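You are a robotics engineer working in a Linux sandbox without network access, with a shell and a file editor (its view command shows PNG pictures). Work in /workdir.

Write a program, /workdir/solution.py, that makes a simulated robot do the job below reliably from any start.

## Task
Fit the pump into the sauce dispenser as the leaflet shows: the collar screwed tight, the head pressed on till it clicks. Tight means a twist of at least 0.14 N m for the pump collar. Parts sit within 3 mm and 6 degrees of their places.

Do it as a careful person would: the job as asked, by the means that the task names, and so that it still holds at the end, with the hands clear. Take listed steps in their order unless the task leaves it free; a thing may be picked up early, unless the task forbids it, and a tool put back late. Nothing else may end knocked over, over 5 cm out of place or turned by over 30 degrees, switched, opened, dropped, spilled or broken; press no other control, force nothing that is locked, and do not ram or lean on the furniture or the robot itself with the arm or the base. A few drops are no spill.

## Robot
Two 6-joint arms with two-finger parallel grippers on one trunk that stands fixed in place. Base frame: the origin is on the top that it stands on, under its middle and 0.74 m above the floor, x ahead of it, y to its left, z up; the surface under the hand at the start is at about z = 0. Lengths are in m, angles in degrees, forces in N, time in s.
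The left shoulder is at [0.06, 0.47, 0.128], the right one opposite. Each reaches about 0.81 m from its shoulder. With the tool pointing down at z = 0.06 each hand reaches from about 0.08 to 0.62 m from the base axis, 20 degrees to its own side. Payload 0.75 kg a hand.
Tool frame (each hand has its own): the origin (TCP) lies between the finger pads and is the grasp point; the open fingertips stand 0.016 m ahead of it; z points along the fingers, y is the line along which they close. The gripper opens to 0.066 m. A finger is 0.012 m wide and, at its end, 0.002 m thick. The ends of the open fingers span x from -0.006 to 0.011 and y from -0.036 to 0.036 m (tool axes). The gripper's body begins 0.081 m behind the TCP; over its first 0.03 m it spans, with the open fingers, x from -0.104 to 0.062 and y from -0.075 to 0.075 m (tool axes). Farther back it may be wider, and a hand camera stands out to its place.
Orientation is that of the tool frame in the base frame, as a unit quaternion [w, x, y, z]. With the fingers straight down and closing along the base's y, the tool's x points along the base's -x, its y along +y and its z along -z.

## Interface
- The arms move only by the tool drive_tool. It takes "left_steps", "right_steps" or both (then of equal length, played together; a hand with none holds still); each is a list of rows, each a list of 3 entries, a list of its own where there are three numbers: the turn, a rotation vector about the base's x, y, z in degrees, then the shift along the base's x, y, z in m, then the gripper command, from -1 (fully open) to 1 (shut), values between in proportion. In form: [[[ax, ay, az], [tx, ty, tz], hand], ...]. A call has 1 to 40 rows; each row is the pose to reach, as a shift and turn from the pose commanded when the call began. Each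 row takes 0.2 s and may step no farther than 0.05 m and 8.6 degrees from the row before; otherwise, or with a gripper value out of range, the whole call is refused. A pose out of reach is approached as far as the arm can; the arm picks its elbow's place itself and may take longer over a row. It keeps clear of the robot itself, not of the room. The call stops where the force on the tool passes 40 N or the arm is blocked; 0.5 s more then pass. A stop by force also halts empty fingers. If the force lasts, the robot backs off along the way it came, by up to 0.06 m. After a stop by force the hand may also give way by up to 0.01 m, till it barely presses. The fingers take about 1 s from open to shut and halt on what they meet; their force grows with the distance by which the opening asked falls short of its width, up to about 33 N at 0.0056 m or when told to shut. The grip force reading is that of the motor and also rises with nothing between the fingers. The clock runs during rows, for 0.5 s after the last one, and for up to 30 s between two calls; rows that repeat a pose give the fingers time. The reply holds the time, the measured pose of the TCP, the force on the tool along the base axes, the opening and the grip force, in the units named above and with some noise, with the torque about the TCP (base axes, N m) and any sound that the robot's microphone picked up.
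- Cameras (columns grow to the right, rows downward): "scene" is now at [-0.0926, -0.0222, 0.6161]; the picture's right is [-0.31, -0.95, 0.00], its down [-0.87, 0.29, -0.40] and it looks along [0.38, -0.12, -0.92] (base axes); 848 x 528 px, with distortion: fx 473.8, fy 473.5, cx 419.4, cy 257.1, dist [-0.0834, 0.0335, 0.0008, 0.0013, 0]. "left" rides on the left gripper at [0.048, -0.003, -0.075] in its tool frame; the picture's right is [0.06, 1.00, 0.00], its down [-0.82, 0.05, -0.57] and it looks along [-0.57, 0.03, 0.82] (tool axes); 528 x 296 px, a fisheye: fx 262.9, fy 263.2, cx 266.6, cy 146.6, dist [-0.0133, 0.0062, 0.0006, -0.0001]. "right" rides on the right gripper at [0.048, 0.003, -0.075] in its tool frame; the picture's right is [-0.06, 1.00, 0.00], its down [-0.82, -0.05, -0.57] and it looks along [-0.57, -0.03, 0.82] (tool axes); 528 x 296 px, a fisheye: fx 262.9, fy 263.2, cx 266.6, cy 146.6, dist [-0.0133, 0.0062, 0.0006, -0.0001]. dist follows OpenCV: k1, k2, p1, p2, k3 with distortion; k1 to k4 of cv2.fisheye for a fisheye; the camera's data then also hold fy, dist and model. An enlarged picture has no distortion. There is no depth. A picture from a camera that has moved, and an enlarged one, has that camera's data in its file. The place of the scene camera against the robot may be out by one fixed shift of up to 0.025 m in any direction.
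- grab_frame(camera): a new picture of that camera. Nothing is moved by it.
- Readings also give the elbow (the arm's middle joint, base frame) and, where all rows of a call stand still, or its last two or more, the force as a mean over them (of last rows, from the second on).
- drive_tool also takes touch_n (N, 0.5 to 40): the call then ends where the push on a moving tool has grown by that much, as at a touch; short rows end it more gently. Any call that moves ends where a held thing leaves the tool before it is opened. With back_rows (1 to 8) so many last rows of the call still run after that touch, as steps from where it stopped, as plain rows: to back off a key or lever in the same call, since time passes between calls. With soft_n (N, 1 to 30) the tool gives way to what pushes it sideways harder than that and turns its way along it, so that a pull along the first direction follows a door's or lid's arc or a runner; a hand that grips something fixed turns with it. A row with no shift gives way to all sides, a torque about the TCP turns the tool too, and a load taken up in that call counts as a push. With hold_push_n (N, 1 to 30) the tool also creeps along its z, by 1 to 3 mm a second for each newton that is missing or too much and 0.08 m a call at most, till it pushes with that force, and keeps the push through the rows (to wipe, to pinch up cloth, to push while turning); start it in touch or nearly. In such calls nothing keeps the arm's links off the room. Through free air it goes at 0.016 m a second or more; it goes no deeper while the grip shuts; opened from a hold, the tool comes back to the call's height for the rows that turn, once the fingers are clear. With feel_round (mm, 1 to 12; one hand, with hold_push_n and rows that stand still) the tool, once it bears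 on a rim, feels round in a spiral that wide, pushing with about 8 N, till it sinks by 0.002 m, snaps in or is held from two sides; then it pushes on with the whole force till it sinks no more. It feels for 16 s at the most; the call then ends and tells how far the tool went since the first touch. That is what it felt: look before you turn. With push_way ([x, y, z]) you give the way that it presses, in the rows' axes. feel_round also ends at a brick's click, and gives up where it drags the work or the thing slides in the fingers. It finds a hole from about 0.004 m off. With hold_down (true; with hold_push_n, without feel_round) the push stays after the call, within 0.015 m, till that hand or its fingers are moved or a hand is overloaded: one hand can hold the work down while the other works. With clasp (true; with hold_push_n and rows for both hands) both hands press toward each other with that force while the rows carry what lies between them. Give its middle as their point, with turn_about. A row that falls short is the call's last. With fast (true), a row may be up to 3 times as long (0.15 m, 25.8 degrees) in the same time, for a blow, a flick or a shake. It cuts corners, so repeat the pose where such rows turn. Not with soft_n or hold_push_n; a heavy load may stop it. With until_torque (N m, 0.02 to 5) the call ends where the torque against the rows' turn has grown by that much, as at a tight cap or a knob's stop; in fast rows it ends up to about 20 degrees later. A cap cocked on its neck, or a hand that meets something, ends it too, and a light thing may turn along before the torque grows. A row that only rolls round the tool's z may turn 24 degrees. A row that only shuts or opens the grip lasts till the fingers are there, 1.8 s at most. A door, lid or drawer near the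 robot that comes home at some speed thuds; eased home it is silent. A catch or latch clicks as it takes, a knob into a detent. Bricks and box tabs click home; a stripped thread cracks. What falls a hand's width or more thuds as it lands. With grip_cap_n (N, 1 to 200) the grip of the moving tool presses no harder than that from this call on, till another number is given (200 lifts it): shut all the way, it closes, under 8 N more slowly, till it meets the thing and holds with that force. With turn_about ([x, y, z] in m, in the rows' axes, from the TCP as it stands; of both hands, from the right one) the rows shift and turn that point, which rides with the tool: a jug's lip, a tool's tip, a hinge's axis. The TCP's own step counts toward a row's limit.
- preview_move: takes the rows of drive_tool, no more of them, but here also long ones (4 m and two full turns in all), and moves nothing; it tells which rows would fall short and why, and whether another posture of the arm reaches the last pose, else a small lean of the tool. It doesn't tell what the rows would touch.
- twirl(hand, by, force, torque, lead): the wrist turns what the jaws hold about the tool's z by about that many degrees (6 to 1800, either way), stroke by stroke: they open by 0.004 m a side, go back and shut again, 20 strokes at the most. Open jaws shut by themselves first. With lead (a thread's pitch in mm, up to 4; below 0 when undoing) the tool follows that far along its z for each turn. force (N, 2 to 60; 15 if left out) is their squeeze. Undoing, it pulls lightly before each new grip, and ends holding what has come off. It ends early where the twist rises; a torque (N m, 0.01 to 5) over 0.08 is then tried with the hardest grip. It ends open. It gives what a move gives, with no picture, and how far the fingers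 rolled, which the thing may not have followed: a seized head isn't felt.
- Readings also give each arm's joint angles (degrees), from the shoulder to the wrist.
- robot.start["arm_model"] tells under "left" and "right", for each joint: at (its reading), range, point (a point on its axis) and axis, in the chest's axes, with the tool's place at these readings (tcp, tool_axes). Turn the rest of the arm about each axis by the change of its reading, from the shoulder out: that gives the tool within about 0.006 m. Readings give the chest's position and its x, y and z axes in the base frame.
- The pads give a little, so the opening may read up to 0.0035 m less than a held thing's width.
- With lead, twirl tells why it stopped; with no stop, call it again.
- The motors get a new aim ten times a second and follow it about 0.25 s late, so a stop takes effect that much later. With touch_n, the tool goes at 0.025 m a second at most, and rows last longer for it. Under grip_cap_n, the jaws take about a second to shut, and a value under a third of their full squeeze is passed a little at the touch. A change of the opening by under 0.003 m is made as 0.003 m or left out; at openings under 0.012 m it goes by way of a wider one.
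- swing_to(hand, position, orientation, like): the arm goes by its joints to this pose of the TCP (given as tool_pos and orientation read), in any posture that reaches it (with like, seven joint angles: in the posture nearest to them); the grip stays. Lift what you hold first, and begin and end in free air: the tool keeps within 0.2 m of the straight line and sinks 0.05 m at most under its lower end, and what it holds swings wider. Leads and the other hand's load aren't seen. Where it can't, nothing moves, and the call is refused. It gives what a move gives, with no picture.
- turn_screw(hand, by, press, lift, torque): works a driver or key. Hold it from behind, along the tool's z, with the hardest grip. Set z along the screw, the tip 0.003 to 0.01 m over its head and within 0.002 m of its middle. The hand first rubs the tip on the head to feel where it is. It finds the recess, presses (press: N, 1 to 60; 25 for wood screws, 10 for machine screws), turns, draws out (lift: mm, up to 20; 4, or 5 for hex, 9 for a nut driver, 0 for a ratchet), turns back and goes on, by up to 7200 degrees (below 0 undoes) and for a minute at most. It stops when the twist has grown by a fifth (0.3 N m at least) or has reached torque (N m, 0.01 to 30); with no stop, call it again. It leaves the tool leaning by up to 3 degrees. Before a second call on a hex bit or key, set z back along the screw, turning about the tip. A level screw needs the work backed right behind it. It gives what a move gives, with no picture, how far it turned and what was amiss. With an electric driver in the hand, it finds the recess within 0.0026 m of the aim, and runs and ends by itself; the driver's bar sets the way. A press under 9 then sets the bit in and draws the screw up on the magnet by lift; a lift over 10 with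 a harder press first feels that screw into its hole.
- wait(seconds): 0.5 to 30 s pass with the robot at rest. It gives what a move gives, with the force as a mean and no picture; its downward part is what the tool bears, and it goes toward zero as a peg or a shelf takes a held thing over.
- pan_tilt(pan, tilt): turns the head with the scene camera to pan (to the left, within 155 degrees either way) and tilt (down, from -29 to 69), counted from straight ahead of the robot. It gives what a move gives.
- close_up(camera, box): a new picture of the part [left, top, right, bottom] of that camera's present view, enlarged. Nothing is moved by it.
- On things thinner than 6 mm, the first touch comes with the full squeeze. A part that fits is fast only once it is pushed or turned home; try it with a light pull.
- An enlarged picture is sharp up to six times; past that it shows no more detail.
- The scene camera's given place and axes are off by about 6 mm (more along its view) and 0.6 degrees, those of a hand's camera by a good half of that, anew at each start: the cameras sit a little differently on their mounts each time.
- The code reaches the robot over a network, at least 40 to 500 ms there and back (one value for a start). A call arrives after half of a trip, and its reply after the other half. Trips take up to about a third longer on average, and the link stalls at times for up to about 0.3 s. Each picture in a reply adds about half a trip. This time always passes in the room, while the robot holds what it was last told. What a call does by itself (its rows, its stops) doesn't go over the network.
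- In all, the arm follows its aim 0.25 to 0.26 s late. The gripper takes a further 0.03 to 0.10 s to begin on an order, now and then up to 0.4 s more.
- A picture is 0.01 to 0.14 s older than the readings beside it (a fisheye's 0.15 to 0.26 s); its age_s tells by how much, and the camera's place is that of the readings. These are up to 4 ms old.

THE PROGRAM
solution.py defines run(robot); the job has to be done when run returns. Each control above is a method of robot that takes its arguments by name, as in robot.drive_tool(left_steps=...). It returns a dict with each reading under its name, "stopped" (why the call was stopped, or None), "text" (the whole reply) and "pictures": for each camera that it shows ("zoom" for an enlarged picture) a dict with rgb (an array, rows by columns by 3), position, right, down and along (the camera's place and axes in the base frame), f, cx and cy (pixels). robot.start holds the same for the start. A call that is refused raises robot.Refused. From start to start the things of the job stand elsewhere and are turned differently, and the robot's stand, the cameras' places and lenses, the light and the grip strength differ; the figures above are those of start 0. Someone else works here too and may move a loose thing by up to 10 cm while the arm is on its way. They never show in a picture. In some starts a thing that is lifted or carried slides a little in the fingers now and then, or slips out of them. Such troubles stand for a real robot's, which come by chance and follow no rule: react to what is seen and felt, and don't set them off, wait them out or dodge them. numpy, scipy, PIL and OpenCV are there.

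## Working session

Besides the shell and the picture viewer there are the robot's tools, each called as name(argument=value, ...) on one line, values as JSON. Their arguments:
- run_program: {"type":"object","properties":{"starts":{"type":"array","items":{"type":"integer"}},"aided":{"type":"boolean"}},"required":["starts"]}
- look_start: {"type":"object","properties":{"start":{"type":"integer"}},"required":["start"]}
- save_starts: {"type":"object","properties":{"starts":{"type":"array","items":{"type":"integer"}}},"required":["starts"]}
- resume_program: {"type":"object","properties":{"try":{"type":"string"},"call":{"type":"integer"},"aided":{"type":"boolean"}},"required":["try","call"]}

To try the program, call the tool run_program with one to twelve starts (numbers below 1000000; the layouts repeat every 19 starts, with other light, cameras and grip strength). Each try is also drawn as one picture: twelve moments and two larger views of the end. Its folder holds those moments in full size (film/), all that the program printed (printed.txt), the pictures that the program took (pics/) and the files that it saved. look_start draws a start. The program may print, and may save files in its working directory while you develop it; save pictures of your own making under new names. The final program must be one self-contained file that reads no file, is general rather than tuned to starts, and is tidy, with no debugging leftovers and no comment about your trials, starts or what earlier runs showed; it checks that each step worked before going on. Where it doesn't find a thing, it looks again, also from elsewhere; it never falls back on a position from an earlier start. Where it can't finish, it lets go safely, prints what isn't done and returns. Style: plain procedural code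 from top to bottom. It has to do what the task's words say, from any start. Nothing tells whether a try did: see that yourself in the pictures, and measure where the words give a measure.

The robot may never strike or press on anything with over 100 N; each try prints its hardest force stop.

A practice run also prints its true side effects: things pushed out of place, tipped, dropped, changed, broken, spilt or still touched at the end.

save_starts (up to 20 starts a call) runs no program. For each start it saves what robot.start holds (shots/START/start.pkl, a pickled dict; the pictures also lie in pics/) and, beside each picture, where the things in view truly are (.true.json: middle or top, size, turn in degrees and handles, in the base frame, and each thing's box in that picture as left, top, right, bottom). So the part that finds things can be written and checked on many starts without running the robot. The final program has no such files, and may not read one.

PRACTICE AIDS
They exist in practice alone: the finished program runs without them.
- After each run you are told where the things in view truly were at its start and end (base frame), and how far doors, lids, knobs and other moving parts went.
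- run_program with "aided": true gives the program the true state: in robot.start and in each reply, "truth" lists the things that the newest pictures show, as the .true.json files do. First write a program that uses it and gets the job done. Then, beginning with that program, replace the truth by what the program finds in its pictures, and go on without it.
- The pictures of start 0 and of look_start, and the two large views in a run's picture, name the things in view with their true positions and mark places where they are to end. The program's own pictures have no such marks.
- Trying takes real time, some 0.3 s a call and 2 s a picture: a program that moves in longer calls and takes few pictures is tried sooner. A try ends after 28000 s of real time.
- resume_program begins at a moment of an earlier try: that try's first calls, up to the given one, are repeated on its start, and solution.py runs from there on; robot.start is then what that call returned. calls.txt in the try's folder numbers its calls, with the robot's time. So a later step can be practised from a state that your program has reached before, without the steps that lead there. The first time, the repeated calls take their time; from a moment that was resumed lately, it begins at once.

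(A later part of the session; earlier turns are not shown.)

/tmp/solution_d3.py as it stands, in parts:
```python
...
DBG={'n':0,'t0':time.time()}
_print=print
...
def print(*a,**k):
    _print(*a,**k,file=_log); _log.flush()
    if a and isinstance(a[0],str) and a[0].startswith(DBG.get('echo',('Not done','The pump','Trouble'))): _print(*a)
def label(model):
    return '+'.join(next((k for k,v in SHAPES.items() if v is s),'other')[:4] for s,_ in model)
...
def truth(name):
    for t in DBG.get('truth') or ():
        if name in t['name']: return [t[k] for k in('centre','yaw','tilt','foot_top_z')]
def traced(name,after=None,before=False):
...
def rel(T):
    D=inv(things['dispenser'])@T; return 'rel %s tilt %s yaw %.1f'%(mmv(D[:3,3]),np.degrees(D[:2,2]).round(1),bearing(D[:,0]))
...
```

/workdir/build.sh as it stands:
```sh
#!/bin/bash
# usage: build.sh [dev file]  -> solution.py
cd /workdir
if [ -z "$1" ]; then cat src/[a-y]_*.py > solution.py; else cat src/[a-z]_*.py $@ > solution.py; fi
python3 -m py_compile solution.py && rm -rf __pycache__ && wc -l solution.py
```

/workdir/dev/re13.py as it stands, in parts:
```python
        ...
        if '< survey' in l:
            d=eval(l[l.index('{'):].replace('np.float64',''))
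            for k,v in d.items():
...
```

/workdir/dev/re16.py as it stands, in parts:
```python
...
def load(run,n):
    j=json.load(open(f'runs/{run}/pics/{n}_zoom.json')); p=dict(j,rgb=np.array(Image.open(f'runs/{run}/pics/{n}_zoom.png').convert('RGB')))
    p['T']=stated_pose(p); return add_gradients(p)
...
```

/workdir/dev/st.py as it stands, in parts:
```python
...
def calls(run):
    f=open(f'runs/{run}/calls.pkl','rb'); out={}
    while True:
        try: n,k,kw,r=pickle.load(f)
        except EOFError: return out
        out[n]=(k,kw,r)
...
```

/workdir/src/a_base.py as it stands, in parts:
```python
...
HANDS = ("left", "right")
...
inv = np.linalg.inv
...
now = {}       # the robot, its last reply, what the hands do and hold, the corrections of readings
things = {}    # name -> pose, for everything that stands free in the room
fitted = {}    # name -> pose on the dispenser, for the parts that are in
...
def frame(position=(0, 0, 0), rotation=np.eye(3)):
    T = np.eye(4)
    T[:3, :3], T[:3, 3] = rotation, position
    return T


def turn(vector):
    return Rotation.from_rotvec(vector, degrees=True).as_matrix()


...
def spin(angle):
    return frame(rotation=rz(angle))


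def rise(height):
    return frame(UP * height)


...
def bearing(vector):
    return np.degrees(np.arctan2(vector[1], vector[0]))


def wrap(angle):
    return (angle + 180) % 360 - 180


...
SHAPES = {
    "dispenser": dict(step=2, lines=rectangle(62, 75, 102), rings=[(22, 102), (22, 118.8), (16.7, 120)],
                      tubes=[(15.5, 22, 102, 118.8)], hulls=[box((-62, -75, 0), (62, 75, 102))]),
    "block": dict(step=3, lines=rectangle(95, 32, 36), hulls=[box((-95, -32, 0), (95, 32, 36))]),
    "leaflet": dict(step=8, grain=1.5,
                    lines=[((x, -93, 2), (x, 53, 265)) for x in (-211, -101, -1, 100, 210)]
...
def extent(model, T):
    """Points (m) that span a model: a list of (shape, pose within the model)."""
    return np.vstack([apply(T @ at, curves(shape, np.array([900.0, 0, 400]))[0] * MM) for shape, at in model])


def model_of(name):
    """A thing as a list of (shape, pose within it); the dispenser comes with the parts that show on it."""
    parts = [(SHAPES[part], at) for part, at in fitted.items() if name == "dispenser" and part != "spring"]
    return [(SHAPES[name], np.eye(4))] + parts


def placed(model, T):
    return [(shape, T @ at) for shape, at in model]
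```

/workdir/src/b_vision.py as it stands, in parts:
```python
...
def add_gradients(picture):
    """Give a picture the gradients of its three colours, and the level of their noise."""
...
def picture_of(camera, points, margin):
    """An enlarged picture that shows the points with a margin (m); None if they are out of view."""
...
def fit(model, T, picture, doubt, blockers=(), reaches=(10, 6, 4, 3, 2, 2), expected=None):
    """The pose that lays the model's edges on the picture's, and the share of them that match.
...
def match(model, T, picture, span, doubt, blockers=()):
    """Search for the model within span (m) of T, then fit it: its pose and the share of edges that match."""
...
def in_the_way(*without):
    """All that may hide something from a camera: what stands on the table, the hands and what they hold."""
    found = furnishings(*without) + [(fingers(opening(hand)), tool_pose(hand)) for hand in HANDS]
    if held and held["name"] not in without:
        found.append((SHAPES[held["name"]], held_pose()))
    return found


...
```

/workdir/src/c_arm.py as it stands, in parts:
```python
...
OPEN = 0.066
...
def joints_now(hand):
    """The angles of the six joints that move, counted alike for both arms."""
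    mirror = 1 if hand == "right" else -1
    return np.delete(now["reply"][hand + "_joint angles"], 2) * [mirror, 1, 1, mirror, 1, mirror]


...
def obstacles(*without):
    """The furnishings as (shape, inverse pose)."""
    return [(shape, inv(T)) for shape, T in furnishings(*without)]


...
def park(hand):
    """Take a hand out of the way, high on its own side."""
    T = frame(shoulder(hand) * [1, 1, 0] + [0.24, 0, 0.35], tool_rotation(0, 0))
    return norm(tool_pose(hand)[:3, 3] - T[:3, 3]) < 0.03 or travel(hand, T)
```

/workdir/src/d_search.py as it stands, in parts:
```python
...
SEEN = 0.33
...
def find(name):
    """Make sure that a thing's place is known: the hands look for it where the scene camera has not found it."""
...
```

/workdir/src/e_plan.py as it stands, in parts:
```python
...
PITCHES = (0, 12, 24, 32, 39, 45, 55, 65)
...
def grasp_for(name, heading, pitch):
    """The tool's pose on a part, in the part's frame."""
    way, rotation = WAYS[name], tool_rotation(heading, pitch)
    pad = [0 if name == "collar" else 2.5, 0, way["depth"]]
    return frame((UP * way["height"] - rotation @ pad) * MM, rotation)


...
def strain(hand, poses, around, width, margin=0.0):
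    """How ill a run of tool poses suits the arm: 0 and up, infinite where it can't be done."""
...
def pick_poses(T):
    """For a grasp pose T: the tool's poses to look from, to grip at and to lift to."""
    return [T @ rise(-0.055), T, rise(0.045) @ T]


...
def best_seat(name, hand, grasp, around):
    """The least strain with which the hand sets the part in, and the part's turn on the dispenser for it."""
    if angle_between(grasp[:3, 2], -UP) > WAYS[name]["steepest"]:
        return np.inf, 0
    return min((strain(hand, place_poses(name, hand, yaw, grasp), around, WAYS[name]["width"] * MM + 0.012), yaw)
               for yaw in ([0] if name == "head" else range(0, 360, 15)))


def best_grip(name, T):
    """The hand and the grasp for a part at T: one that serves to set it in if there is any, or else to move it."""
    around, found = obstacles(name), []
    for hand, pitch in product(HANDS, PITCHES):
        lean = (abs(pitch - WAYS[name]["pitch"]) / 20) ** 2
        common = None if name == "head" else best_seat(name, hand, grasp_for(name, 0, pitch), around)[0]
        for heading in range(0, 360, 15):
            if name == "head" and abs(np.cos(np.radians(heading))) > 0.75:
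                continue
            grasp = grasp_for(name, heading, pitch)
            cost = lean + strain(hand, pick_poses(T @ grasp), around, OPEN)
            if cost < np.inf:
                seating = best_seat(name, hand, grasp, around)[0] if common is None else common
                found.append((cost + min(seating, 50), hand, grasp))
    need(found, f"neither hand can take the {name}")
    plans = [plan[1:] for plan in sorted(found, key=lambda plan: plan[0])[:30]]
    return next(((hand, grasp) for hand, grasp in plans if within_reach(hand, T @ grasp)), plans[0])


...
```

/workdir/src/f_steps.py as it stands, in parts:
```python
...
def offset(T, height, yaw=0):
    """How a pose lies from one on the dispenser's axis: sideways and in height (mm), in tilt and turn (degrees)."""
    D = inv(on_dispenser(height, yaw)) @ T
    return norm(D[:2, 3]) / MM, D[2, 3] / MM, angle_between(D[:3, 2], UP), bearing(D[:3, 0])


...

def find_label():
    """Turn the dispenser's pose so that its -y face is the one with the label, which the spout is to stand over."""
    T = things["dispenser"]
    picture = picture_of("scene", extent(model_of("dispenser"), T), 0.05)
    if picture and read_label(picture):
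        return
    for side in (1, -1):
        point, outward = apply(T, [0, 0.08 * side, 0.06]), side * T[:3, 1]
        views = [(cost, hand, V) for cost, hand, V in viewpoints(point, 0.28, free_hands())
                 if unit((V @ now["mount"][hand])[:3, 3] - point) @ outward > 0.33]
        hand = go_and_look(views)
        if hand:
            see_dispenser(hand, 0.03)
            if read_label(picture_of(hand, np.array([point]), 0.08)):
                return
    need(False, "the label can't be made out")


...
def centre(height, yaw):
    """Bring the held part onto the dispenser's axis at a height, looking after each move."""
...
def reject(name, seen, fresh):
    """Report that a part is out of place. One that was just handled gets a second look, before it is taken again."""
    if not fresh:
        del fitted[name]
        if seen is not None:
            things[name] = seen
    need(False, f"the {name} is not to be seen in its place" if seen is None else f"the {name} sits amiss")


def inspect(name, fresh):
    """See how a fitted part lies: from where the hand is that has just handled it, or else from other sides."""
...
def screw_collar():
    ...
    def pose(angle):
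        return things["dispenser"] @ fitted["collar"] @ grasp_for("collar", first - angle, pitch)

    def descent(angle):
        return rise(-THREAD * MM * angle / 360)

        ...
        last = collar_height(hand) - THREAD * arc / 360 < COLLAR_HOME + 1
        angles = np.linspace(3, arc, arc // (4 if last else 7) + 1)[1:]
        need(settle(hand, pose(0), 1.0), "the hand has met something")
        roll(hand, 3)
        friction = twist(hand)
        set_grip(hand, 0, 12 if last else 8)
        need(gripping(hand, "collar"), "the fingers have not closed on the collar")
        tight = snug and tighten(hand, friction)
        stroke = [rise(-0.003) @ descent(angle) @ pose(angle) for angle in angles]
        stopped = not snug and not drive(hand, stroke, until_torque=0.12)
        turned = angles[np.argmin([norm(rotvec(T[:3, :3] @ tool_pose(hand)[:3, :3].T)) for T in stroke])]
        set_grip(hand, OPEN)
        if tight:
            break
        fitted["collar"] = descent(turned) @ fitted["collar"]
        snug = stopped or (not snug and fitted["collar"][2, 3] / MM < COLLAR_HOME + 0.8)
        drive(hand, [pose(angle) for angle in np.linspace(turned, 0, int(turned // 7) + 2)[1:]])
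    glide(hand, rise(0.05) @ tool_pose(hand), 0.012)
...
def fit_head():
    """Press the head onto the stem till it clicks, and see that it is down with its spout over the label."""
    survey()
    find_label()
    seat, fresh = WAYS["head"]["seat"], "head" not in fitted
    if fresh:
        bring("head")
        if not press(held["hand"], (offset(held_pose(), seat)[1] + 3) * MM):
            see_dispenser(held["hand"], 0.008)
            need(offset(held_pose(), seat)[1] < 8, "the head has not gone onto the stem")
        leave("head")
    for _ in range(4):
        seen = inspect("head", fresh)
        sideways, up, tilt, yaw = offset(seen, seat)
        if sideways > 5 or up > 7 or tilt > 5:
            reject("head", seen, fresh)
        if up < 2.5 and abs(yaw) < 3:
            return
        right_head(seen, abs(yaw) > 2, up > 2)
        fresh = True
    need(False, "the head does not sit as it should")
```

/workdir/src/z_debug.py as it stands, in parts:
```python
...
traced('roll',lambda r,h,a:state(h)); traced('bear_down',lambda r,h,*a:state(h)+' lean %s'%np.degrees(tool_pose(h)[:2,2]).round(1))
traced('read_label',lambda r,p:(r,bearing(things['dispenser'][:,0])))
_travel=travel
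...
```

View /workdir/pics/m.png

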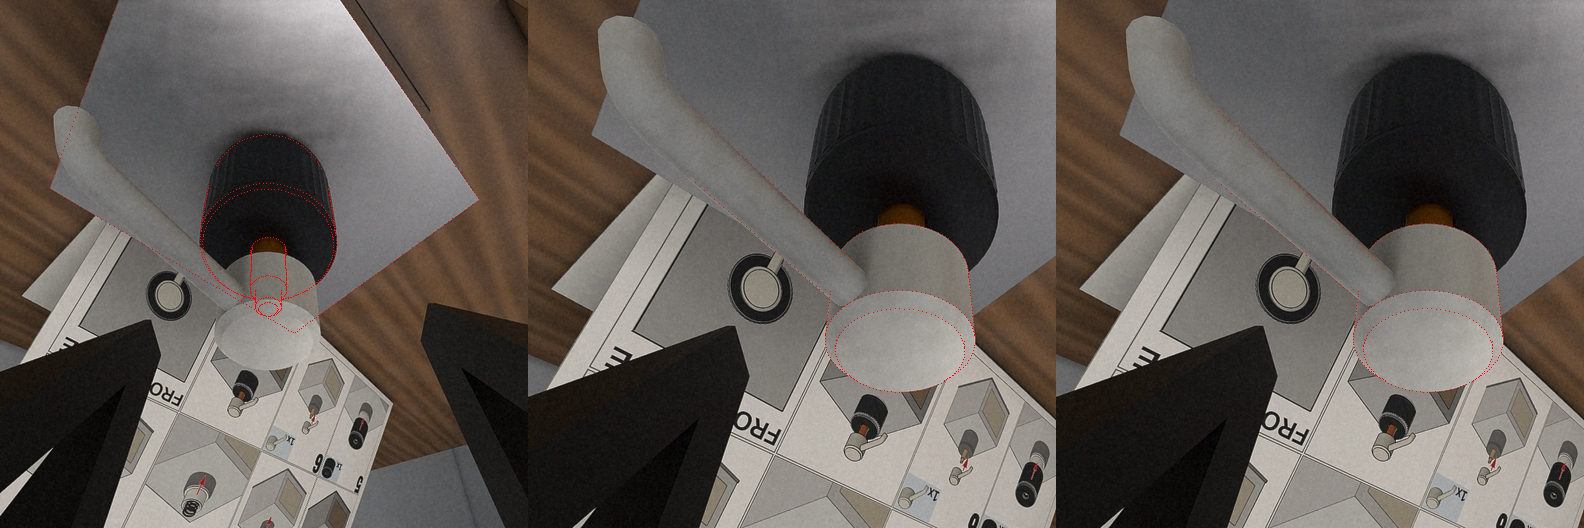

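```bash
cd /workdir && cat > dev/re18.py <<'E'
exec(open('dev/re16.py').read().split("p=load('050")[0])
import time
D=things['dispenser']
p0=load('050_start141',452); true0,q=match(model_of('dispenser'),D,p0,0.03,(15,15,4,4))
fitted['head']=rise(.1645); around=placed(model_of('dispenser')[:-1],D)
SP=[(dict(step=1,rods=SHAPES['head']['rods']),np.eye(4))]
def sweep_spout(T,p,around):
    r=[fit(SP,T@spin(y),p,(0.3,0.3,0.3,2),around+[(dict(tubes=SHAPES['head']['tubes']),T)],(6,4,2)) for y in range(-180,180,3)]
    r=sorted(((q,wrap(bearing((inv(T)@U)[:3,0]))) for U,q in r),reverse=True)
    other=[x for x in r if abs(wrap(x[1]-r[0][1]))>3]
    return np.round(r[0],2),np.round(other[0],2)
rng=np.random.default_rng(0)
for k in range(6):
    start=frame(rng.normal(0,.001,3))@true0@frame(rotation=turn(rng.normal(0,.5,3)))
    s,q=match(model_of('dispenser'),start,p0,0.015,(5,5,1,1))
    p=load('050_start141',453); p['T']=D@inv(s)@p['T']
    h,qh=match(model_of('head'),D@rise(.1645),p,0.006,(1,6,1.5,8),around)
    t=time.time(); print('disp q %.2f yaw off %.1f | head q %.2f'%(q,bearing((inv(true0)@s)[:3,0]),qh),np.round(offset(h,164.5),1),sweep_spout(h,p,around),'%.1fs'%(time.time()-t))
for d in sorted(glob.glob('runs/045_*')+glob.glob('runs/049_*')):
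    for f in sorted(glob.glob(d+'/ov_*.pkl'))[-1:]:
        o=pickle.load(open(f,'rb')); p=add_gradients(dict(o['cam'],rgb=cv2.imdecode(o['jpg'],1)))
        print(d[5:],o['name'],'%.2f'%o['q'],sweep_spout(o['U'],p,list(o['blockers'])))
E
python3 dev/re18.py
```

```text
disp q 0.41 yaw off 0.0 | head q 0.46 [0.2 0.2 0.4 0.4] (array([  0.4 , -10.26]), array([  0.3 , 116.98])) 1.1s
disp q 0.41 yaw off 0.0 | head q 0.46 [0.2 0.2 0.4 0.5] (array([  0.4 , -10.26]), array([  0.3 , 116.98])) 1.1s
disp q 0.41 yaw off 0.0 | head q 0.52 [ 0.2  0.1  0.5 -9. ] (array([ 0.4 , -0.84]), array([  0.3 , 126.37])) 1.0s
disp q 0.41 yaw off 0.1 | head q 0.46 [0.2 0.2 0.4 0.4] (array([  0.4 , -10.26]), array([  0.3 , 116.98])) 0.9s
disp q 0.41 yaw off 0.0 | head q 0.46 [0.2 0.2 0.4 0.4] (array([  0.4 , -10.26]), array([  0.3 , 116.98])) 1.2s
disp q 0.41 yaw off 0.0 | head q 0.52 [ 0.2  0.2  0.5 -9. ] (array([ 0.4 , -0.84]), array([  0.3 , 126.37])) 1.0s
045_start111 head 0.71 (array([ 0.61, -0.08]), array([  0.29, -66.12]))
045_start112 head 0.65 (array([ 0.63, -0.07]), array([  0.15, 128.82]))
045_start113 head 0.64 (array([0.61, 0.09]), array([   0.26, -172.25]))
045_start114 head 0.64 (array([ 0.78, -0.05]), array([  0.3 , -41.12]))
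045_start115 head 0.53 (array([0.45, 0.04]), array([ 9.0000e-02, -1.0501e+02]))
045_start116 head 0.64 (array([ 0.53, -0.02]), array([9.0000e-02, 1.2834e+02]))
045_start117 head 0.71 (array([ 0.71, -0.1 ]), array([ 0.12, 22.56]))
045_start118 head 0.75 (array([0.8 , 0.03]), array([   0.34, -134.87]))
045_start119 head 0.65 (array([0.65, 0.01]), array([ 0.07, -9.36]))
045_start120 head 0.60 (array([ 0.93, -0.02]), array([0.11, 9.47]))
045_start121 head 0.70 (array([0.55, 0.04]), array([ 1.6000e-01, -1.7113e+02]))
045_start122 head 0.68 (array([ 0.53, -0.01]), array([  0.39, -94.62]))
049_start123 head 0.79 (array([0.87, 0.05]), array([ 0.15, 80.62]))
049_start124 head 0.73 (array([ 0.76, -0.07]), array([  0.12, 105.68]))
049_start125 head 0.72 (array([ 0.52, -0.02]), array([  0.11, -96.04]))
049_start126 head 0.71 (array([0.64, 0.05]), array([  0.26, -82.7 ]))
049_start127 head 0.69 (array([0.85, 0.09]), array([  0.5 , -14.05]))
049_start128 head 0.71 (array([0.81, 0.06]), array([ 0.11, 12.59]))
049_start129 head 0.65 (array([0.58, 0.01]), array([  0.24, -96.  ]))
049_start130 head 0.62 (array([0.78, 0.01]), array([1.0000e-01, 1.6497e+02]))
049_start131 head 0.64 (array([ 0.57, -0.06]), array([1.0000e-01, 1.2653e+02]))
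049_start132 head 0.65 (array([0.61, 0.05]), array([  0.09, -11.87]))
049_start133 head 0.77 (array([ 0.83, -0.04]), array([   0.14, -134.66]))
049_start134 head 0.68 (array([ 0.62, -0.07]), array([  0.25, -98.01]))
```

```bash
cd /workdir && cat > dev/re19.py <<'E'
import re,glob,sys,pickle,collections,numpy as np
out=collections.defaultdict(list)
for f in sorted(sum((glob.glob(f'runs/{p}_*/log.txt') for p in sys.argv[1:]),[])):
    s=open(f).read(); i=s.find("> press")
    if i<0: continue
    n=re.findall(r"m#(\d+) (?:left|right) head",s[:i])[-1]
    o=pickle.load(open(f[:-7]+'ov_%03d.pkl'%int(n),'rb')); c=(np.linalg.inv(o['U'])@o['cam']['T'])[:3,3]
    side=np.degrees(np.arctan2(c[0],-c[1]))
    post=re.findall(r"< see_part \['\w+', 'head'\] \('rel.*?yaw (-?[\d.]+)",s[i:])
    if post: out[int(round(side/15))*15].append((float(post[0]),int(f.split('start')[1][:-8])%19))
for k in sorted(out): print(k,len(out[k]),'rms %.1f'%np.sqrt(np.mean([y*y for y,_ in out[k]])),[v for v in out[k] if abs(v[0])>1.4],sorted({l for _,l in out[k]}))
E
python3 dev/re19.py 03? 04[1-59]
```

```text
-165 3 rms 0.1 [] [4, 9, 13]
-150 1 rms 0.3 [] [3]
-135 4 rms 1.1 [(-1.9, 3)] [3, 5, 8]
-45 20 rms 1.3 [(-1.5, 2), (-1.9, 2), (-5.1, 8)] [2, 4, 8, 9, 10, 17]
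-30 1 rms 0.2 [] [1]
-15 2 rms 0.2 [] [7, 10]
0 2 rms 0.2 [] [1, 7]
15 6 rms 0.2 [] [7, 18]
30 1 rms 0.3 [] [16]
45 9 rms 1.7 [(4.9, 18)] [1, 15, 18]
135 10 rms 0.7 [] [0, 4, 11, 13]
150 7 rms 0.7 [] [6, 8, 12, 14]
165 6 rms 0.3 [] [5, 6, 13, 16]
180 6 rms 0.2 [] [5, 14, 16]
```

```bash
cd /workdir && cat > dev/re20.py <<'E'
import pickle,glob,sys,re,numpy as np,types
exec(''.join(open(f).read() for f in sorted(glob.glob('src/[a-y]_*.py'))))
done=set()
for d in sorted(glob.glob('runs/045_*')+glob.glob('runs/049_*')):
    lay=int(d.split('start')[1])%19
    if lay in done: continue
    done.add(lay)
    st=sorted(glob.glob(d+'/state_*.pkl'),key=lambda f:int(f.split('_')[-1][:-4]))
    S=pickle.load(open(st[-3],'rb')); L=pickle.load(open(st[-2],'rb'))
    for r in(now,things,fitted,held): r.clear()
    now.update(S['now'],robot=types.SimpleNamespace(start=S['start']),reply=S['start']); things.update(S['things']); fitted.update(S['fitted']); things['dispenser']=L['things']['dispenser']; now['troubles']=[]
    name='head'; T=things[name]; around=obstacles(name); best={}
    for hand,pitch,heading in product(HANDS,PITCHES,range(0,360,15)):
        off=round(np.degrees(np.arcsin(abs(np.cos(np.radians(heading))))))
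        if off>45: continue
        grasp=grasp_for(name,heading,pitch)
        cost=(abs(pitch-20)/20)**2+strain(hand,pick_poses(T@grasp),around,OPEN)
        if cost<np.inf:
            cost+=best_seat(name,hand,grasp,around)[0]
            best[off]=min(best.get(off,(np.inf,)),(round(float(cost),1),hand[0],pitch))
    print(lay,{k:best[k] for k in sorted(best)})
E
python3 dev/re20.py
```

```text
16 {0: (4.2, 'r', 0), 15: (5.3, 'r', 0), 30: (4.9, 'r', 32), 45: (5.9, 'r', 24)}
17 {0: (1.2, 'r', 12), 15: (1.1, 'r', 12), 30: (1.1, 'r', 12), 45: (1.2, 'r', 12)}
18 {0: (1.6, 'r', 12), 15: (1.5, 'r', 12), 30: (1.7, 'r', 12), 45: (1.9, 'r', 12)}
0 {0: (1.9, 'r', 12), 15: (1.5, 'r', 12), 30: (1.3, 'r', 12), 45: (1.1, 'r', 12)}
1 {0: (inf,), 15: (inf,), 30: (inf,), 45: (inf,)}
2 {0: (1.9, 'r', 12), 15: (1.8, 'r', 12), 30: (1.8, 'r', 12), 45: (1.9, 'r', 12)}
3 {0: (1.1, 'r', 12), 15: (1.0, 'r', 12), 30: (1.0, 'r', 12), 45: (1.0, 'r', 12)}
4 {0: (3.3, 'r', 12), 15: (2.5, 'r', 12), 30: (2.6, 'r', 24), 45: (2.4, 'r', 24)}
5 {0: (1.0, 'r', 12), 15: (1.0, 'r', 12), 30: (1.0, 'r', 12), 45: (1.1, 'r', 12)}
6 {0: (1.1, 'r', 12), 15: (1.0, 'r', 12), 30: (1.0, 'r', 12), 45: (1.0, 'r', 12)}
7 {0: (2.6, 'r', 24), 15: (1.8, 'r', 24), 30: (1.6, 'r', 24), 45: (1.9, 'r', 24)}
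8 {0: (1.3, 'r', 24), 15: (1.4, 'r', 24), 30: (2.2, 'r', 24), 45: (1.7, 'r', 24)}
9 {0: (7.6, 'r', 24), 15: (5.0, 'r', 32), 30: (3.2, 'r', 24), 45: (2.6, 'r', 24)}
10 {0: (3.9, 'r', 12), 15: (2.3, 'r', 12), 30: (1.7, 'r', 12), 45: (1.1, 'r', 12)}
11 {0: (2.8, 'r', 12), 15: (2.8, 'r', 12), 30: (2.3, 'r', 12), 45: (1.5, 'r', 12)}
12 {0: (7.1, 'r', 32), 15: (4.9, 'r', 32), 30: (4.3, 'r', 24), 45: (4.4, 'r', 24)}
13 {0: (3.7, 'r', 12), 15: (3.6, 'r', 24), 30: (4.2, 'r', 24), 45: (3.3, 'r', 12)}
14 {0: (1.0, 'r', 12), 15: (0.9, 'r', 12), 30: (0.9, 'r', 12), 45: (0.9, 'r', 12)}
15 {0: (1.3, 'r', 12), 15: (1.2, 'r', 12), 30: (1.0, 'r', 12), 45: (1.0, 'r', 12)}
```

```bash
cd /workdir && cat > dev/re21.py <<'E'
import pickle,sys,glob,numpy as np
rows=[]
for d in sorted(sum((glob.glob(f'runs/{p}_*/calls.pkl') for p in sys.argv[1:]),[])):
    f=open(d,'rb'); prev=None; cur=None
    while True:
        try: n,k,kw,r=pickle.load(f)
        except Exception: break
        if k=='drive_tool' and 'until_torque' in kw:
            h='left' if 'left_steps' in kw else 'right'
            if cur is None: cur=[h,prev,r]
            cur[2]=r
        elif cur is not None:
            h,a,b=cur; cur=None
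            dp=(np.array(b[h+'_tool_pos'])-a[h+'_tool_pos'])*1e3; dq=abs(b[h+'_joint angles'][-1]-a[h+'_joint angles'][-1])
            rows.append((d[5:-10],int(d.split('start')[1][:-10])%19,dq,dp[2]+dq/120,np.hypot(*dp[:2]),a[h+'_joint angles'][3]))
        if k=='drive_tool': prev=r
a=np.array([r[1:] for r in rows]); a=a[a[:,1]>100]
print(len(a),'strokes; lag behind the thread (mm) percentiles',np.percentile(a[:,2],[0,5,25,50,75,95,100]).round(1))
for lo,hi in((-20,-6),(-6,-4),(-4,-2),(-2,-1),(-1,0),(0,1),(1,9)):
    s=a[(a[:,2]>=lo)&(a[:,2]<hi)]
    if len(s): print(lo,hi,len(s),'xy med %.1f max %.1f'%(np.median(s[:,3]),s[:,3].max()),'elbow med %.0f'%np.median(s[:,4]))
for r in sorted(rows,key=lambda r:-r[4])[:10]: print(r[0],r[1],np.round(r[2:],1))
E
python3 dev/re21.py 03[2-9] 04?
```

```text
372 strokes; lag behind the thread (mm) percentiles [-13.5  -6.3  -3.1  -1.5  -0.7   1.2   4.5]
-20 -6 25 xy med 0.7 max 4.5 elbow med 72
-6 -4 46 xy med 1.0 max 15.5 elbow med 81
-4 -2 81 xy med 1.2 max 8.2 elbow med 78
-2 -1 95 xy med 1.2 max 7.1 elbow med 72
-1 0 80 xy med 1.4 max 10.1 elbow med 69
0 1 23 xy med 1.8 max 10.7 elbow med 57
1 9 22 xy med 2.2 max 11.7 elbow med 51
049_start133 0 [256.6  -4.8  15.5  75.1]
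037_start64 7 [249.2  -4.   14.2  53. ]
035_start64 7 [286.7   2.5  11.7  52.4]
037_start70 13 [2.436e+02 2.000e-01 1.070e+01 4.950e+01]
048_start7 7 [286.4   1.7  10.1  51.9]
038_start84 8 [142.7  -0.7  10.1  49.8]
038_start81 5 [276.3  -3.    8.2  90.3]
032_start64 7 [287.6   3.    8.2  52. ]
032_start64 7 [37.6  0.4  7.3 53.9]
032_start57 0 [219.3  -1.1   7.1  75.8]
```

```bash
cd /workdir && cat >> dev/re21.py <<'E'
for lo,hi in((0,50),(50,55),(55,62),(62,70),(70,80),(80,95),(95,180)):
    s=a[(a[:,4]>=lo)&(a[:,4]<hi)]
    if len(s): print('elbow',lo,hi,len(s),np.percentile(s[:,2],[0,10,50,90,100]).round(1),sorted(set(s[:,0].astype(int).tolist())))
E
python3 dev/re21.py 03[2-9] 04? | grep "^elbow"
```

```text
elbow 0 50 51 [-6.3 -2.7 -1.2  1.3  4.5] [1, 8, 13]
elbow 50 55 69 [-6.4 -3.5 -0.8  1.5  3. ] [1, 7, 8, 13, 18]
elbow 55 62 23 [-13.5  -7.9  -0.6   0.9   2.5] [11, 18]
elbow 62 70 19 [-7.1 -5.7 -1.7 -0.3  2.1] [10]
elbow 70 80 74 [-7.7 -5.5 -2.1 -0.8  0.3] [0, 10, 14, 15, 16, 17, 18]
elbow 80 95 120 [-7.4 -5.4 -2.1 -0.4  1.3] [2, 3, 4, 5, 6, 9, 12, 18]
elbow 95 180 16 [-5.3 -5.3 -2.9 -0.2 -0.1] [12]
```

```bash
cd /workdir && python3 - <<'E'
from dev.ed import *
sub(P,'''            if name == "head" and abs(np.cos(np.radians(heading))) > 0.75:
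                continue
            grasp = grasp_for(name, heading, pitch)
            cost = lean + strain(hand, pick_poses(T @ grasp), around, OPEN)
''','''            crowding = 24 * np.cos(np.radians(heading)) ** 6 * (name == "head")   # a finger next to the spout turns it
            if crowding > 4:
                continue
            grasp = grasp_for(name, heading, pitch)
            cost = lean + crowding + strain(hand, pick_poses(T @ grasp), around, OPEN)
''')
sub(F,'''        stroke = [rise(-0.003) @ descent(angle) @ pose(angle) for angle in angles]
''','''        lead = np.interp(joints_now(hand)[2], (55, 75), (0.0055, 0.003))   # a stretched arm lags more behind the thread
        stroke = [rise(-lead) @ descent(angle) @ pose(angle) for angle in angles]
''')
sub(F,'''            if seen is not None:
                return seen
        near = False
''','''            if seen is not None:
                now["hand"] = hand
                return seen
        near = False
''')
sub(F,'''def find_label():
''','''def spout_fits(camera, T):
    """From starts all round, how well the spout of the head at T matches for a camera, and its turn from the label."""
    model, D = model_of("dispenser"), things["dispenser"]
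    points, yaws = extent(model, D), range(0, 360, 3)
    picture = picture_of(camera, points[points[:, 2] > 0.1], 0.01)
    seen, quality = match(model, D, picture, 0.01, (5, 5, 1, 3), in_the_way("dispenser"))
    if quality < SEEN:
        return np.zeros((len(yaws), 2))
    body, spout = (dict(SHAPES["head"], hulls=[], **without) for without in (dict(rods=[]), dict(rings=[], tubes=[])))
    around = in_the_way("dispenser", "head") + placed(model[:-1], seen)
    T = match([(body, np.eye(4))], seen @ inv(D) @ T, picture, 0.004, (1, 2, 1, 0.1), around)[0]
    fits = [fit([(spout, np.eye(4))], T @ spin(yaw), picture, (0.3, 0.3, 0.3, 2), around + [(body, T)], (6, 4, 2))
            for yaw in yaws]
    return np.array([(quality, bearing((inv(seen) @ pose)[:3, 0])) for pose, quality in fits])


def see_spout(T):
    """The head's pose, turned to where its spout is. Its round body fits at any turn, so two cameras have to agree."""
    near = spout_fits(now["hand"], T)
    park(now["hand"])
    far = spout_fits("scene", T)
    best = np.argmax(near[:, 0] + far[:, 0])
    quality, yaw = max(tuple(near[best]), tuple(far[best]))
    return T @ spin(yaw - offset(T, 0)[3]) if quality > SEEN else T


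def find_label():
''')
sub(F,'''        seen = inspect("head", fresh)
        sideways, up, tilt, yaw = offset(seen, seat)
        if sideways > 5 or up > 7 or tilt > 5:
            reject("head", seen, fresh)
        if up < 2.5 and abs(yaw) < 3:
            return
''','''        seen = see_spout(inspect("head", fresh))
        sideways, up, tilt, yaw = offset(seen, seat)
        if sideways > 5 or up > 7 or tilt > 5:
            reject("head", seen, fresh)
        if up < 2.5 and abs(yaw) < 3:
            return
''')
sub(Z,'''traced('read_label',''','''def _top(r):
    o=r[np.argsort(-r[:,0])]; other=[x for x in o if abs(wrap(x[1]-o[0][1]))>3]
    return np.round(o[0],2).tolist(),np.round(other[0],2).tolist() if other else None
traced('spout_fits',lambda r,c,T:_top(r)); traced('see_spout',lambda r,T:(rel(r),truth('head'),truth('dispenser')))
traced('read_label',''')
E
cat > dev/d6.py <<'E'

# test: the head is put on with its spout turned wrongly
_press=press
def press(hand,depth):
    if held and not DBG.get('twisted'):
        DBG['twisted']=1
        a=float(np.random.default_rng(int(abs(now['reply'][hand+'_joint angles'][0])*1000)).choice([-25,-16,-11,-7,7,11,16,25]))
        print('TWIST',a); _print('TWIST',a)
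        now['test_yaw']=a
        centre(179,a)
    return _press(hand,depth)
E
./build.sh dev/d6.py; awk 'length>120' src/[a-y]_*.py; grep -n "def furnishings" -A8 src/c_arm.py
```

```text
1725 solution.py
124:def furnishings(*without):
125-    """Everything that stands on the table, as (shape, pose)."""
126-    found = fixed_parts()
127-    for name, T in things.items():
128-        if name not in without:
129-            found += placed(model_of(name), T)
130-    return [(shape, at) for shape, at in found if not any(shape is SHAPES.get(name) for name in without)]
131-
132-
```

run_program(starts=[141,300017,13,1,18,4,9,12], aided=true)

```text
start 141: the program ran to its end; ended at 750 s after 431 calls; force stops 0; side effects: none; picture: runs/051_start141/film.png
truly, at the start (base frame, m): sauce dispenser middle [0.355, 0.019, 0.06], turned 6.0 degrees; pump barrel middle [0.378, 0.216, 0.056], turned 52.0 degrees; pump spring middle [0.189, 0.153, 0.046], turned -80.0 degrees; pump plunger middle [0.199, 0.094, 0.055], turned -80.0 degrees; pump collar middle [0.236, -0.172, 0.019], turned -11.0 degrees; pump head middle [0.512, -0.186, 0.012], turned 76.0 degrees; pump parts block middle [0.189, 0.153, 0.018], turned -80.0 degrees; pump leaflet middle [0.556, 0.186, 0.133], turned -95.0 degrees
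truly, at the end (base frame, m): sauce dispenser middle [0.355, 0.019, 0.06], turned 6.0 degrees; pump barrel middle [0.355, 0.019, 0.084], turned 45.0 degrees; pump spring middle [0.357, 0.019, 0.096], turned -112.0 degrees; pump plunger middle [0.355, 0.019, 0.145], turned -75.0 degrees; pump collar middle [0.355, 0.019, 0.125], turned -47.0 degrees; pump head middle [0.357, -0.008, 0.177], turned 5.0 degrees
TWIST 7.0
The pump is fitted: the collar is tight and the head has clicked on.

start 300017: the program ran to its end; ended at 824 s after 492 calls; force stops 0; side effects: none; picture: runs/051_start300017/film.png
truly, at the start (base frame, m): sauce dispenser middle [0.367, 0.036, 0.06], turned -7.0 degrees; pump barrel middle [0.187, 0.454, 0.056], turned -32.0 degrees; pump spring middle [0.298, 0.238, 0.046], turned -93.0 degrees; pump plunger middle [0.295, 0.178, 0.055], turned -93.0 degrees; pump collar middle [0.536, -0.205, 0.019], turned -54.0 degrees; pump head middle [0.273, -0.135, 0.012], turned -119.0 degrees; pump parts block middle [0.298, 0.238, 0.018], turned -93.0 degrees; pump leaflet middle [0.58, 0.299, 0.133], turned -84.0 degrees
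truly, at the end (base frame, m): sauce dispenser middle [0.366, 0.036, 0.06], turned -8.0 degrees; pump barrel middle [0.366, 0.036, 0.084], turned 164.0 degrees; pump spring middle [0.366, 0.034, 0.096], turned -90.0 degrees; pump plunger middle [0.366, 0.036, 0.145], turned -107.0 degrees; pump collar middle [0.366, 0.036, 0.125], turned -25.0 degrees; pump head middle [0.361, 0.009, 0.176], turned -10.0 degrees; pump parts block middle [0.298, 0.238, 0.018], turned -93.0 degrees; pump leaflet middle [0.58, 0.299, 0.133], turned -84.0 degrees
Trouble: the head is not where it was.
Trouble: the head has to be taken anew.
TWIST -7.0
The pump is fitted: the collar is tight and the head has clicked on.

start 13: the program ran to its end; ended at 825 s after 457 calls; force stops 0; side effects: none; picture: runs/051_start13/film.png
truly, at the start (base frame, m): sauce dispenser middle [0.396, -0.06, 0.06], turned -170.0 degrees; pump barrel middle [0.223, -0.021, 0.056], turned -135.0 degrees; pump spring middle [0.347, 0.192, 0.046], turned -68.0 degrees; pump plunger middle [0.369, 0.136, 0.055], turned -68.0 degrees; pump collar middle [0.533, -0.12, 0.019], turned 170.0 degrees; pump head middle [0.245, -0.405, 0.012], turned -56.0 degrees; pump parts block middle [0.347, 0.192, 0.018], turned -68.0 degrees; pump leaflet middle [0.577, 0.265, 0.133], turned -91.0 degrees
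truly, at the end (base frame, m): sauce dispenser middle [0.396, -0.06, 0.06], turned -170.0 degrees; pump barrel middle [0.396, -0.06, 0.084], turned -142.0 degrees; pump spring middle [0.395, -0.061, 0.096], turned -127.0 degrees; pump plunger middle [0.396, -0.06, 0.145], turned -98.0 degrees; pump collar middle [0.396, -0.06, 0.125], turned 96.0 degrees; pump head middle [0.39, -0.033, 0.177], turned -167.0 degrees; pump leaflet middle [0.577, 0.265, 0.133], turned -91.0 degrees
Trouble: the part can't be centred.
TWIST 7.0
The pump is fitted: the collar is tight and the head has clicked on.

start 1: the program ran to its end; ended at 847 s after 448 calls; force stops 0; side effects: none; picture: runs/051_start1/film.png
truly, at the start (base frame, m): sauce dispenser middle [0.321, 0.011, 0.06], turned -87.0 degrees; pump barrel middle [0.391, 0.254, 0.056], turned 174.0 degrees; pump spring middle [0.335, 0.194, 0.046], turned -105.0 degrees; pump plunger middle [0.32, 0.136, 0.055], turned -105.0 degrees; pump collar middle [0.197, -0.374, 0.019], turned 153.0 degrees; pump head middle [0.304, -0.121, 0.012], turned -43.0 degrees; pump parts block middle [0.335, 0.194, 0.018], turned -105.0 degrees; pump leaflet middle [0.601, 0.182, 0.133], turned -90.0 degrees
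truly, at the end (base frame, m): sauce dispenser middle [0.321, 0.011, 0.06], turned -87.0 degrees; pump barrel middle [0.322, 0.011, 0.084], turned 145.0 degrees; pump spring middle [0.323, 0.012, 0.096], turned -121.0 degrees; pump plunger middle [0.322, 0.011, 0.145], turned -128.0 degrees; pump collar middle [0.321, 0.011, 0.125], turned -33.0 degrees; pump head middle [0.294, 0.009, 0.177], turned -86.0 degrees; pump parts block middle [0.335, 0.195, 0.018], turned -105.0 degrees
Trouble: the head is not where it was.
TWIST 25.0
The pump is fitted: the collar is tight and the head has clicked on.

start 18: the program ran to its end; ended at 687 s after 426 calls; force stops 0; side effects: none; picture: runs/051_start18/film.png
truly, at the start (base frame, m): sauce dispenser middle [0.175, 0.034, 0.06], turned -92.0 degrees; pump barrel middle [0.265, 0.351, 0.056], turned 137.0 degrees; pump spring middle [0.297, 0.25, 0.046], turned -99.0 degrees; pump plunger middle [0.287, 0.191, 0.055], turned -99.0 degrees; pump collar middle [0.198, -0.098, 0.019], turned 88.0 degrees; pump head middle [0.421, -0.204, 0.012], turned 21.0 degrees; pump leaflet middle [0.477, 0.264, 0.133], turned -95.0 degrees; pump parts block middle [0.297, 0.25, 0.018], turned -99.0 degrees
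truly, at the end (base frame, m): sauce dispenser middle [0.175, 0.034, 0.06], turned -92.0 degrees; pump barrel middle [0.175, 0.033, 0.084], turned 88.0 degrees; pump spring middle [0.176, 0.033, 0.096], turned -114.0 degrees; pump plunger middle [0.174, 0.033, 0.145], turned -127.0 degrees; pump collar middle [0.175, 0.034, 0.125], turned 59.0 degrees; pump head middle [0.147, 0.034, 0.177], turned -93.0 degrees; pump leaflet middle [0.477, 0.264, 0.133], turned -95.0 degrees; pump parts block middle [0.297, 0.25, 0.018], turned -99.0 degrees
TWIST -11.0
The pump is fitted: the collar is tight and the head has clicked on.

start 4: the program ran to its end; ended at 703 s after 403 calls; force stops 0; side effects: none; picture: runs/051_start4/film.png
truly, at the start (base frame, m): sauce dispenser middle [0.322, -0.124, 0.06], turned -54.0 degrees; pump barrel middle [0.147, -0.048, 0.056], turned -130.0 degrees; pump spring middle [0.292, 0.213, 0.046], turned -84.0 degrees; pump plunger middle [0.299, 0.153, 0.055], turned -84.0 degrees; pump collar middle [0.163, -0.137, 0.019], turned 80.0 degrees; pump head middle [0.349, -0.313, 0.012], turned 90.0 degrees; pump parts block middle [0.292, 0.213, 0.018], turned -84.0 degrees; pump leaflet middle [0.517, 0.217, 0.133], turned -90.0 degrees
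truly, at the end (base frame, m): sauce dispenser middle [0.322, -0.124, 0.06], turned -54.0 degrees; pump barrel middle [0.322, -0.124, 0.084], turned -152.0 degrees; pump spring middle [0.322, -0.125, 0.096], turned -55.0 degrees; pump plunger middle [0.322, -0.123, 0.145], turned -89.0 degrees; pump collar middle [0.322, -0.124, 0.125], turned 100.0 degrees; pump head middle [0.3, -0.139, 0.177], turned -54.0 degrees; pump parts block middle [0.293, 0.213, 0.018], turned -84.0 degrees; pump leaflet middle [0.517, 0.217, 0.133], turned -90.0 degrees
TWIST -7.0
The pump is fitted: the collar is tight and the head has clicked on.

start 9: the program ran to its end; ended at 661 s after 392 calls; force stops 0; side effects: none; picture: runs/051_start9/film.png
truly, at the start (base frame, m): sauce dispenser middle [0.158, -0.059, 0.06], turned -82.0 degrees; pump barrel middle [0.183, 0.064, 0.056], turned 100.0 degrees; pump spring middle [0.228, 0.219, 0.046], turned -96.0 degrees; pump plunger middle [0.222, 0.159, 0.055], turned -96.0 degrees; pump collar middle [0.306, 0.008, 0.019], turned -15.0 degrees; pump head middle [0.242, -0.189, 0.012], turned 92.0 degrees; pump leaflet middle [0.479, 0.212, 0.133], turned -84.0 degrees; pump parts block middle [0.228, 0.219, 0.018], turned -96.0 degrees
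truly, at the end (base frame, m): sauce dispenser middle [0.158, -0.059, 0.06], turned -82.0 degrees; pump barrel middle [0.158, -0.059, 0.084], turned 93.0 degrees; pump spring middle [0.158, -0.058, 0.096], turned -129.0 degrees; pump plunger middle [0.158, -0.059, 0.145], turned -136.0 degrees; pump collar middle [0.158, -0.059, 0.125], turned 44.0 degrees; pump head middle [0.131, -0.063, 0.177], turned -82.0 degrees; pump leaflet middle [0.479, 0.212, 0.133], turned -84.0 degrees; pump parts block middle [0.228, 0.219, 0.018], turned -97.0 degrees
TWIST 25.0
The pump is fitted: the collar is tight and the head has clicked on.

start 12: the program ran to its end; ended at 710 s after 420 calls; force stops 0; side effects: none; picture: runs/051_start12/film.png
truly, at the start (base frame, m): sauce dispenser middle [0.157, -0.085, 0.06], turned 86.0 degrees; pump barrel middle [0.059, 0.182, 0.056], turned -16.0 degrees; pump spring middle [0.229, 0.122, 0.046], turned -69.0 degrees; pump plunger middle [0.25, 0.066, 0.055], turned -69.0 degrees; pump collar middle [0.077, -0.329, 0.019], turned -62.0 degrees; pump head middle [0.212, -0.21, 0.012], turned -82.0 degrees; pump leaflet middle [0.436, 0.181, 0.133], turned -91.0 degrees
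truly, at the end (base frame, m): sauce dispenser middle [0.157, -0.085, 0.06], turned 86.0 degrees; pump spring middle [0.155, -0.085, 0.096], turned -69.0 degrees; pump plunger middle [0.157, -0.084, 0.145], turned -58.0 degrees; pump collar middle [0.157, -0.085, 0.125], turned -73.0 degrees; pump head middle [0.184, -0.087, 0.177], turned 86.0 degrees; pump leaflet middle [0.436, 0.181, 0.133], turned -91.0 degrees
TWIST -25.0
The pump is fitted: the collar is tight and the head has clicked on.
```

```bash
cd /workdir; for r in runs/051_*; do echo "== $r"; grep "TWIST\|< spout_fits\|< see_spout" $r/log.txt | sed "s/np.float64//g; s/'//g; s/  */ /g; s/, /,/g" | sed -E 's/rel \[[^]]*\] tilt \[[^]]*\]//; s/\[\[[-0-9.,]*\],(-?[0-9.]+),[0-9]+,\[[0-9.,]*\]\]/true \1/g' | tr '\n' ' ' | sed 's/< spout_fits//g; s/< see_spout \[\]/=>/g' | cut -c1-420; echo; done; python3 dev/re21.py 051 | grep "^elbow\|strokes\|^051" | head -12
```

```text
== runs/051_start1
TWIST 25.0   [right] ([0.61,26.0],[0.38,-98.47])   [scene] ([0.88,28.12],[0.41,-99.44])  => ( yaw 28.1,true -60.0,true -87.0)   [right] ([0.57,0.19],[0.46,-170.1])   [scene] ([0.89,1.17],[0.4,-98.53])  => ( yaw 1.2,true -86.0,true -87.0) 

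== runs/051_start12
TWIST -25.0   [right] ([0.61,-23.81],[0.45,-175.52])   [scene] ([0.93,-22.12],[0.06,-85.53])  => ( yaw -22.1,true 64.0,true 86.0)   [right] ([0.72,-0.01],[0.16,174.22])   [scene] ([0.86,-0.83],[0.06,171.26])  => ( yaw -0.8,true 86.0,true 86.0) 

== runs/051_start13
TWIST 7.0   [right] ([0.64,6.85],[0.27,-10.9])   [scene] ([0.92,3.42],[0.15,171.23])  => ( yaw 3.4,true -164.0,true -170.0)   [right] ([0.88,0.09],[0.13,-49.4])   [scene] ([0.88,-0.02],[0.16,172.2])  => ( yaw 0.1,true -167.0,true -170.0) 

== runs/051_start141
TWIST 7.0   [right] ([0.61,5.94],[0.31,-95.51])   [scene] ([0.88,6.91],[0.26,-0.9])  => ( yaw 6.9,true 10.0,true 6.0)   [left] ([0.91,-0.03],[0.14,-3.34])   [scene] ([0.87,2.39],[0.18,-1.0])  => ( yaw 0.1,true 5.0,true 6.0) 

== runs/051_start18
TWIST -11.0   [right] ([0.62,-10.42],[0.11,90.79])   [scene] ([0.82,-10.78],[0.1,12.6])  => ( yaw -10.9,true -102.0,true -92.0)   [left] ([0.64,-0.32],[0.14,-9.95])   [scene] ([0.9,-1.33],[0.13,12.54])  => ( yaw -1.3,true -93.0,true -92.0) 

== runs/051_start300017
TWIST -7.0   [left] ([0.96,-6.59],[0.27,5.74])   [scene] ([0.7,-5.34],[0.23,12.77])  => ( yaw -6.6,true -15.0,true -8.0)   [left] ([0.95,-0.22],[0.16,9.96])   [scene] ([0.9,-0.5],[0.18,12.25])  => ( yaw -0.2,true -10.0,true -8.0) 

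== runs/051_start4
TWIST -7.0   [right] ([0.79,-8.28],[0.11,53.71])   [scene] ([0.84,-7.41],[0.19,55.64])  => ( yaw -7.4,true -63.0,true -54.0)   [right] ([0.78,-0.04],[0.46,148.62])   [scene] ([0.87,1.62],[0.16,55.22])  => ( yaw 1.6,true -54.0,true -54.0) 

== runs/051_start9
TWIST 25.0   [right] ([0.45,24.53],[0.35,-105.03])   [scene] ([0.9,23.97],[0.12,84.29])  => ( yaw 24.1,true -59.0,true -82.0)   [right] ([0.68,-0.05],[0.15,-102.17])   [scene] ([0.79,0.99],[0.12,84.21])  => ( yaw 1.0,true -82.0,true -82.0) 

35 strokes; lag behind the thread (mm) percentiles [-9.  -6.  -3.3 -2.2 -0.7  0.7  1.6]
051_start300017 7 [287.2  -0.    4.5  53.9]
051_start4 4 [287.2  -1.3   3.6  84.9]
051_start1 1 [287.6   1.5   2.9  50.3]
051_start18 18 [215.6  -1.3   2.8  57.5]
051_start141 8 [153.2  -2.2   2.8  49.6]
051_start9 9 [287.1  -4.    2.2  88.5]
051_start141 8 [153.   -1.3   2.1  50.3]
051_start18 18 [286.6  -4.3   2.1  56.9]
051_start9 9 [287.1  -2.5   1.7  88.8]
051_start300017 7 [287.9   1.6   1.6  53. ]
elbow 0 50 13 [-6.9 -5.3 -2.2  0.1  0.3] [1, 8, 13]
```

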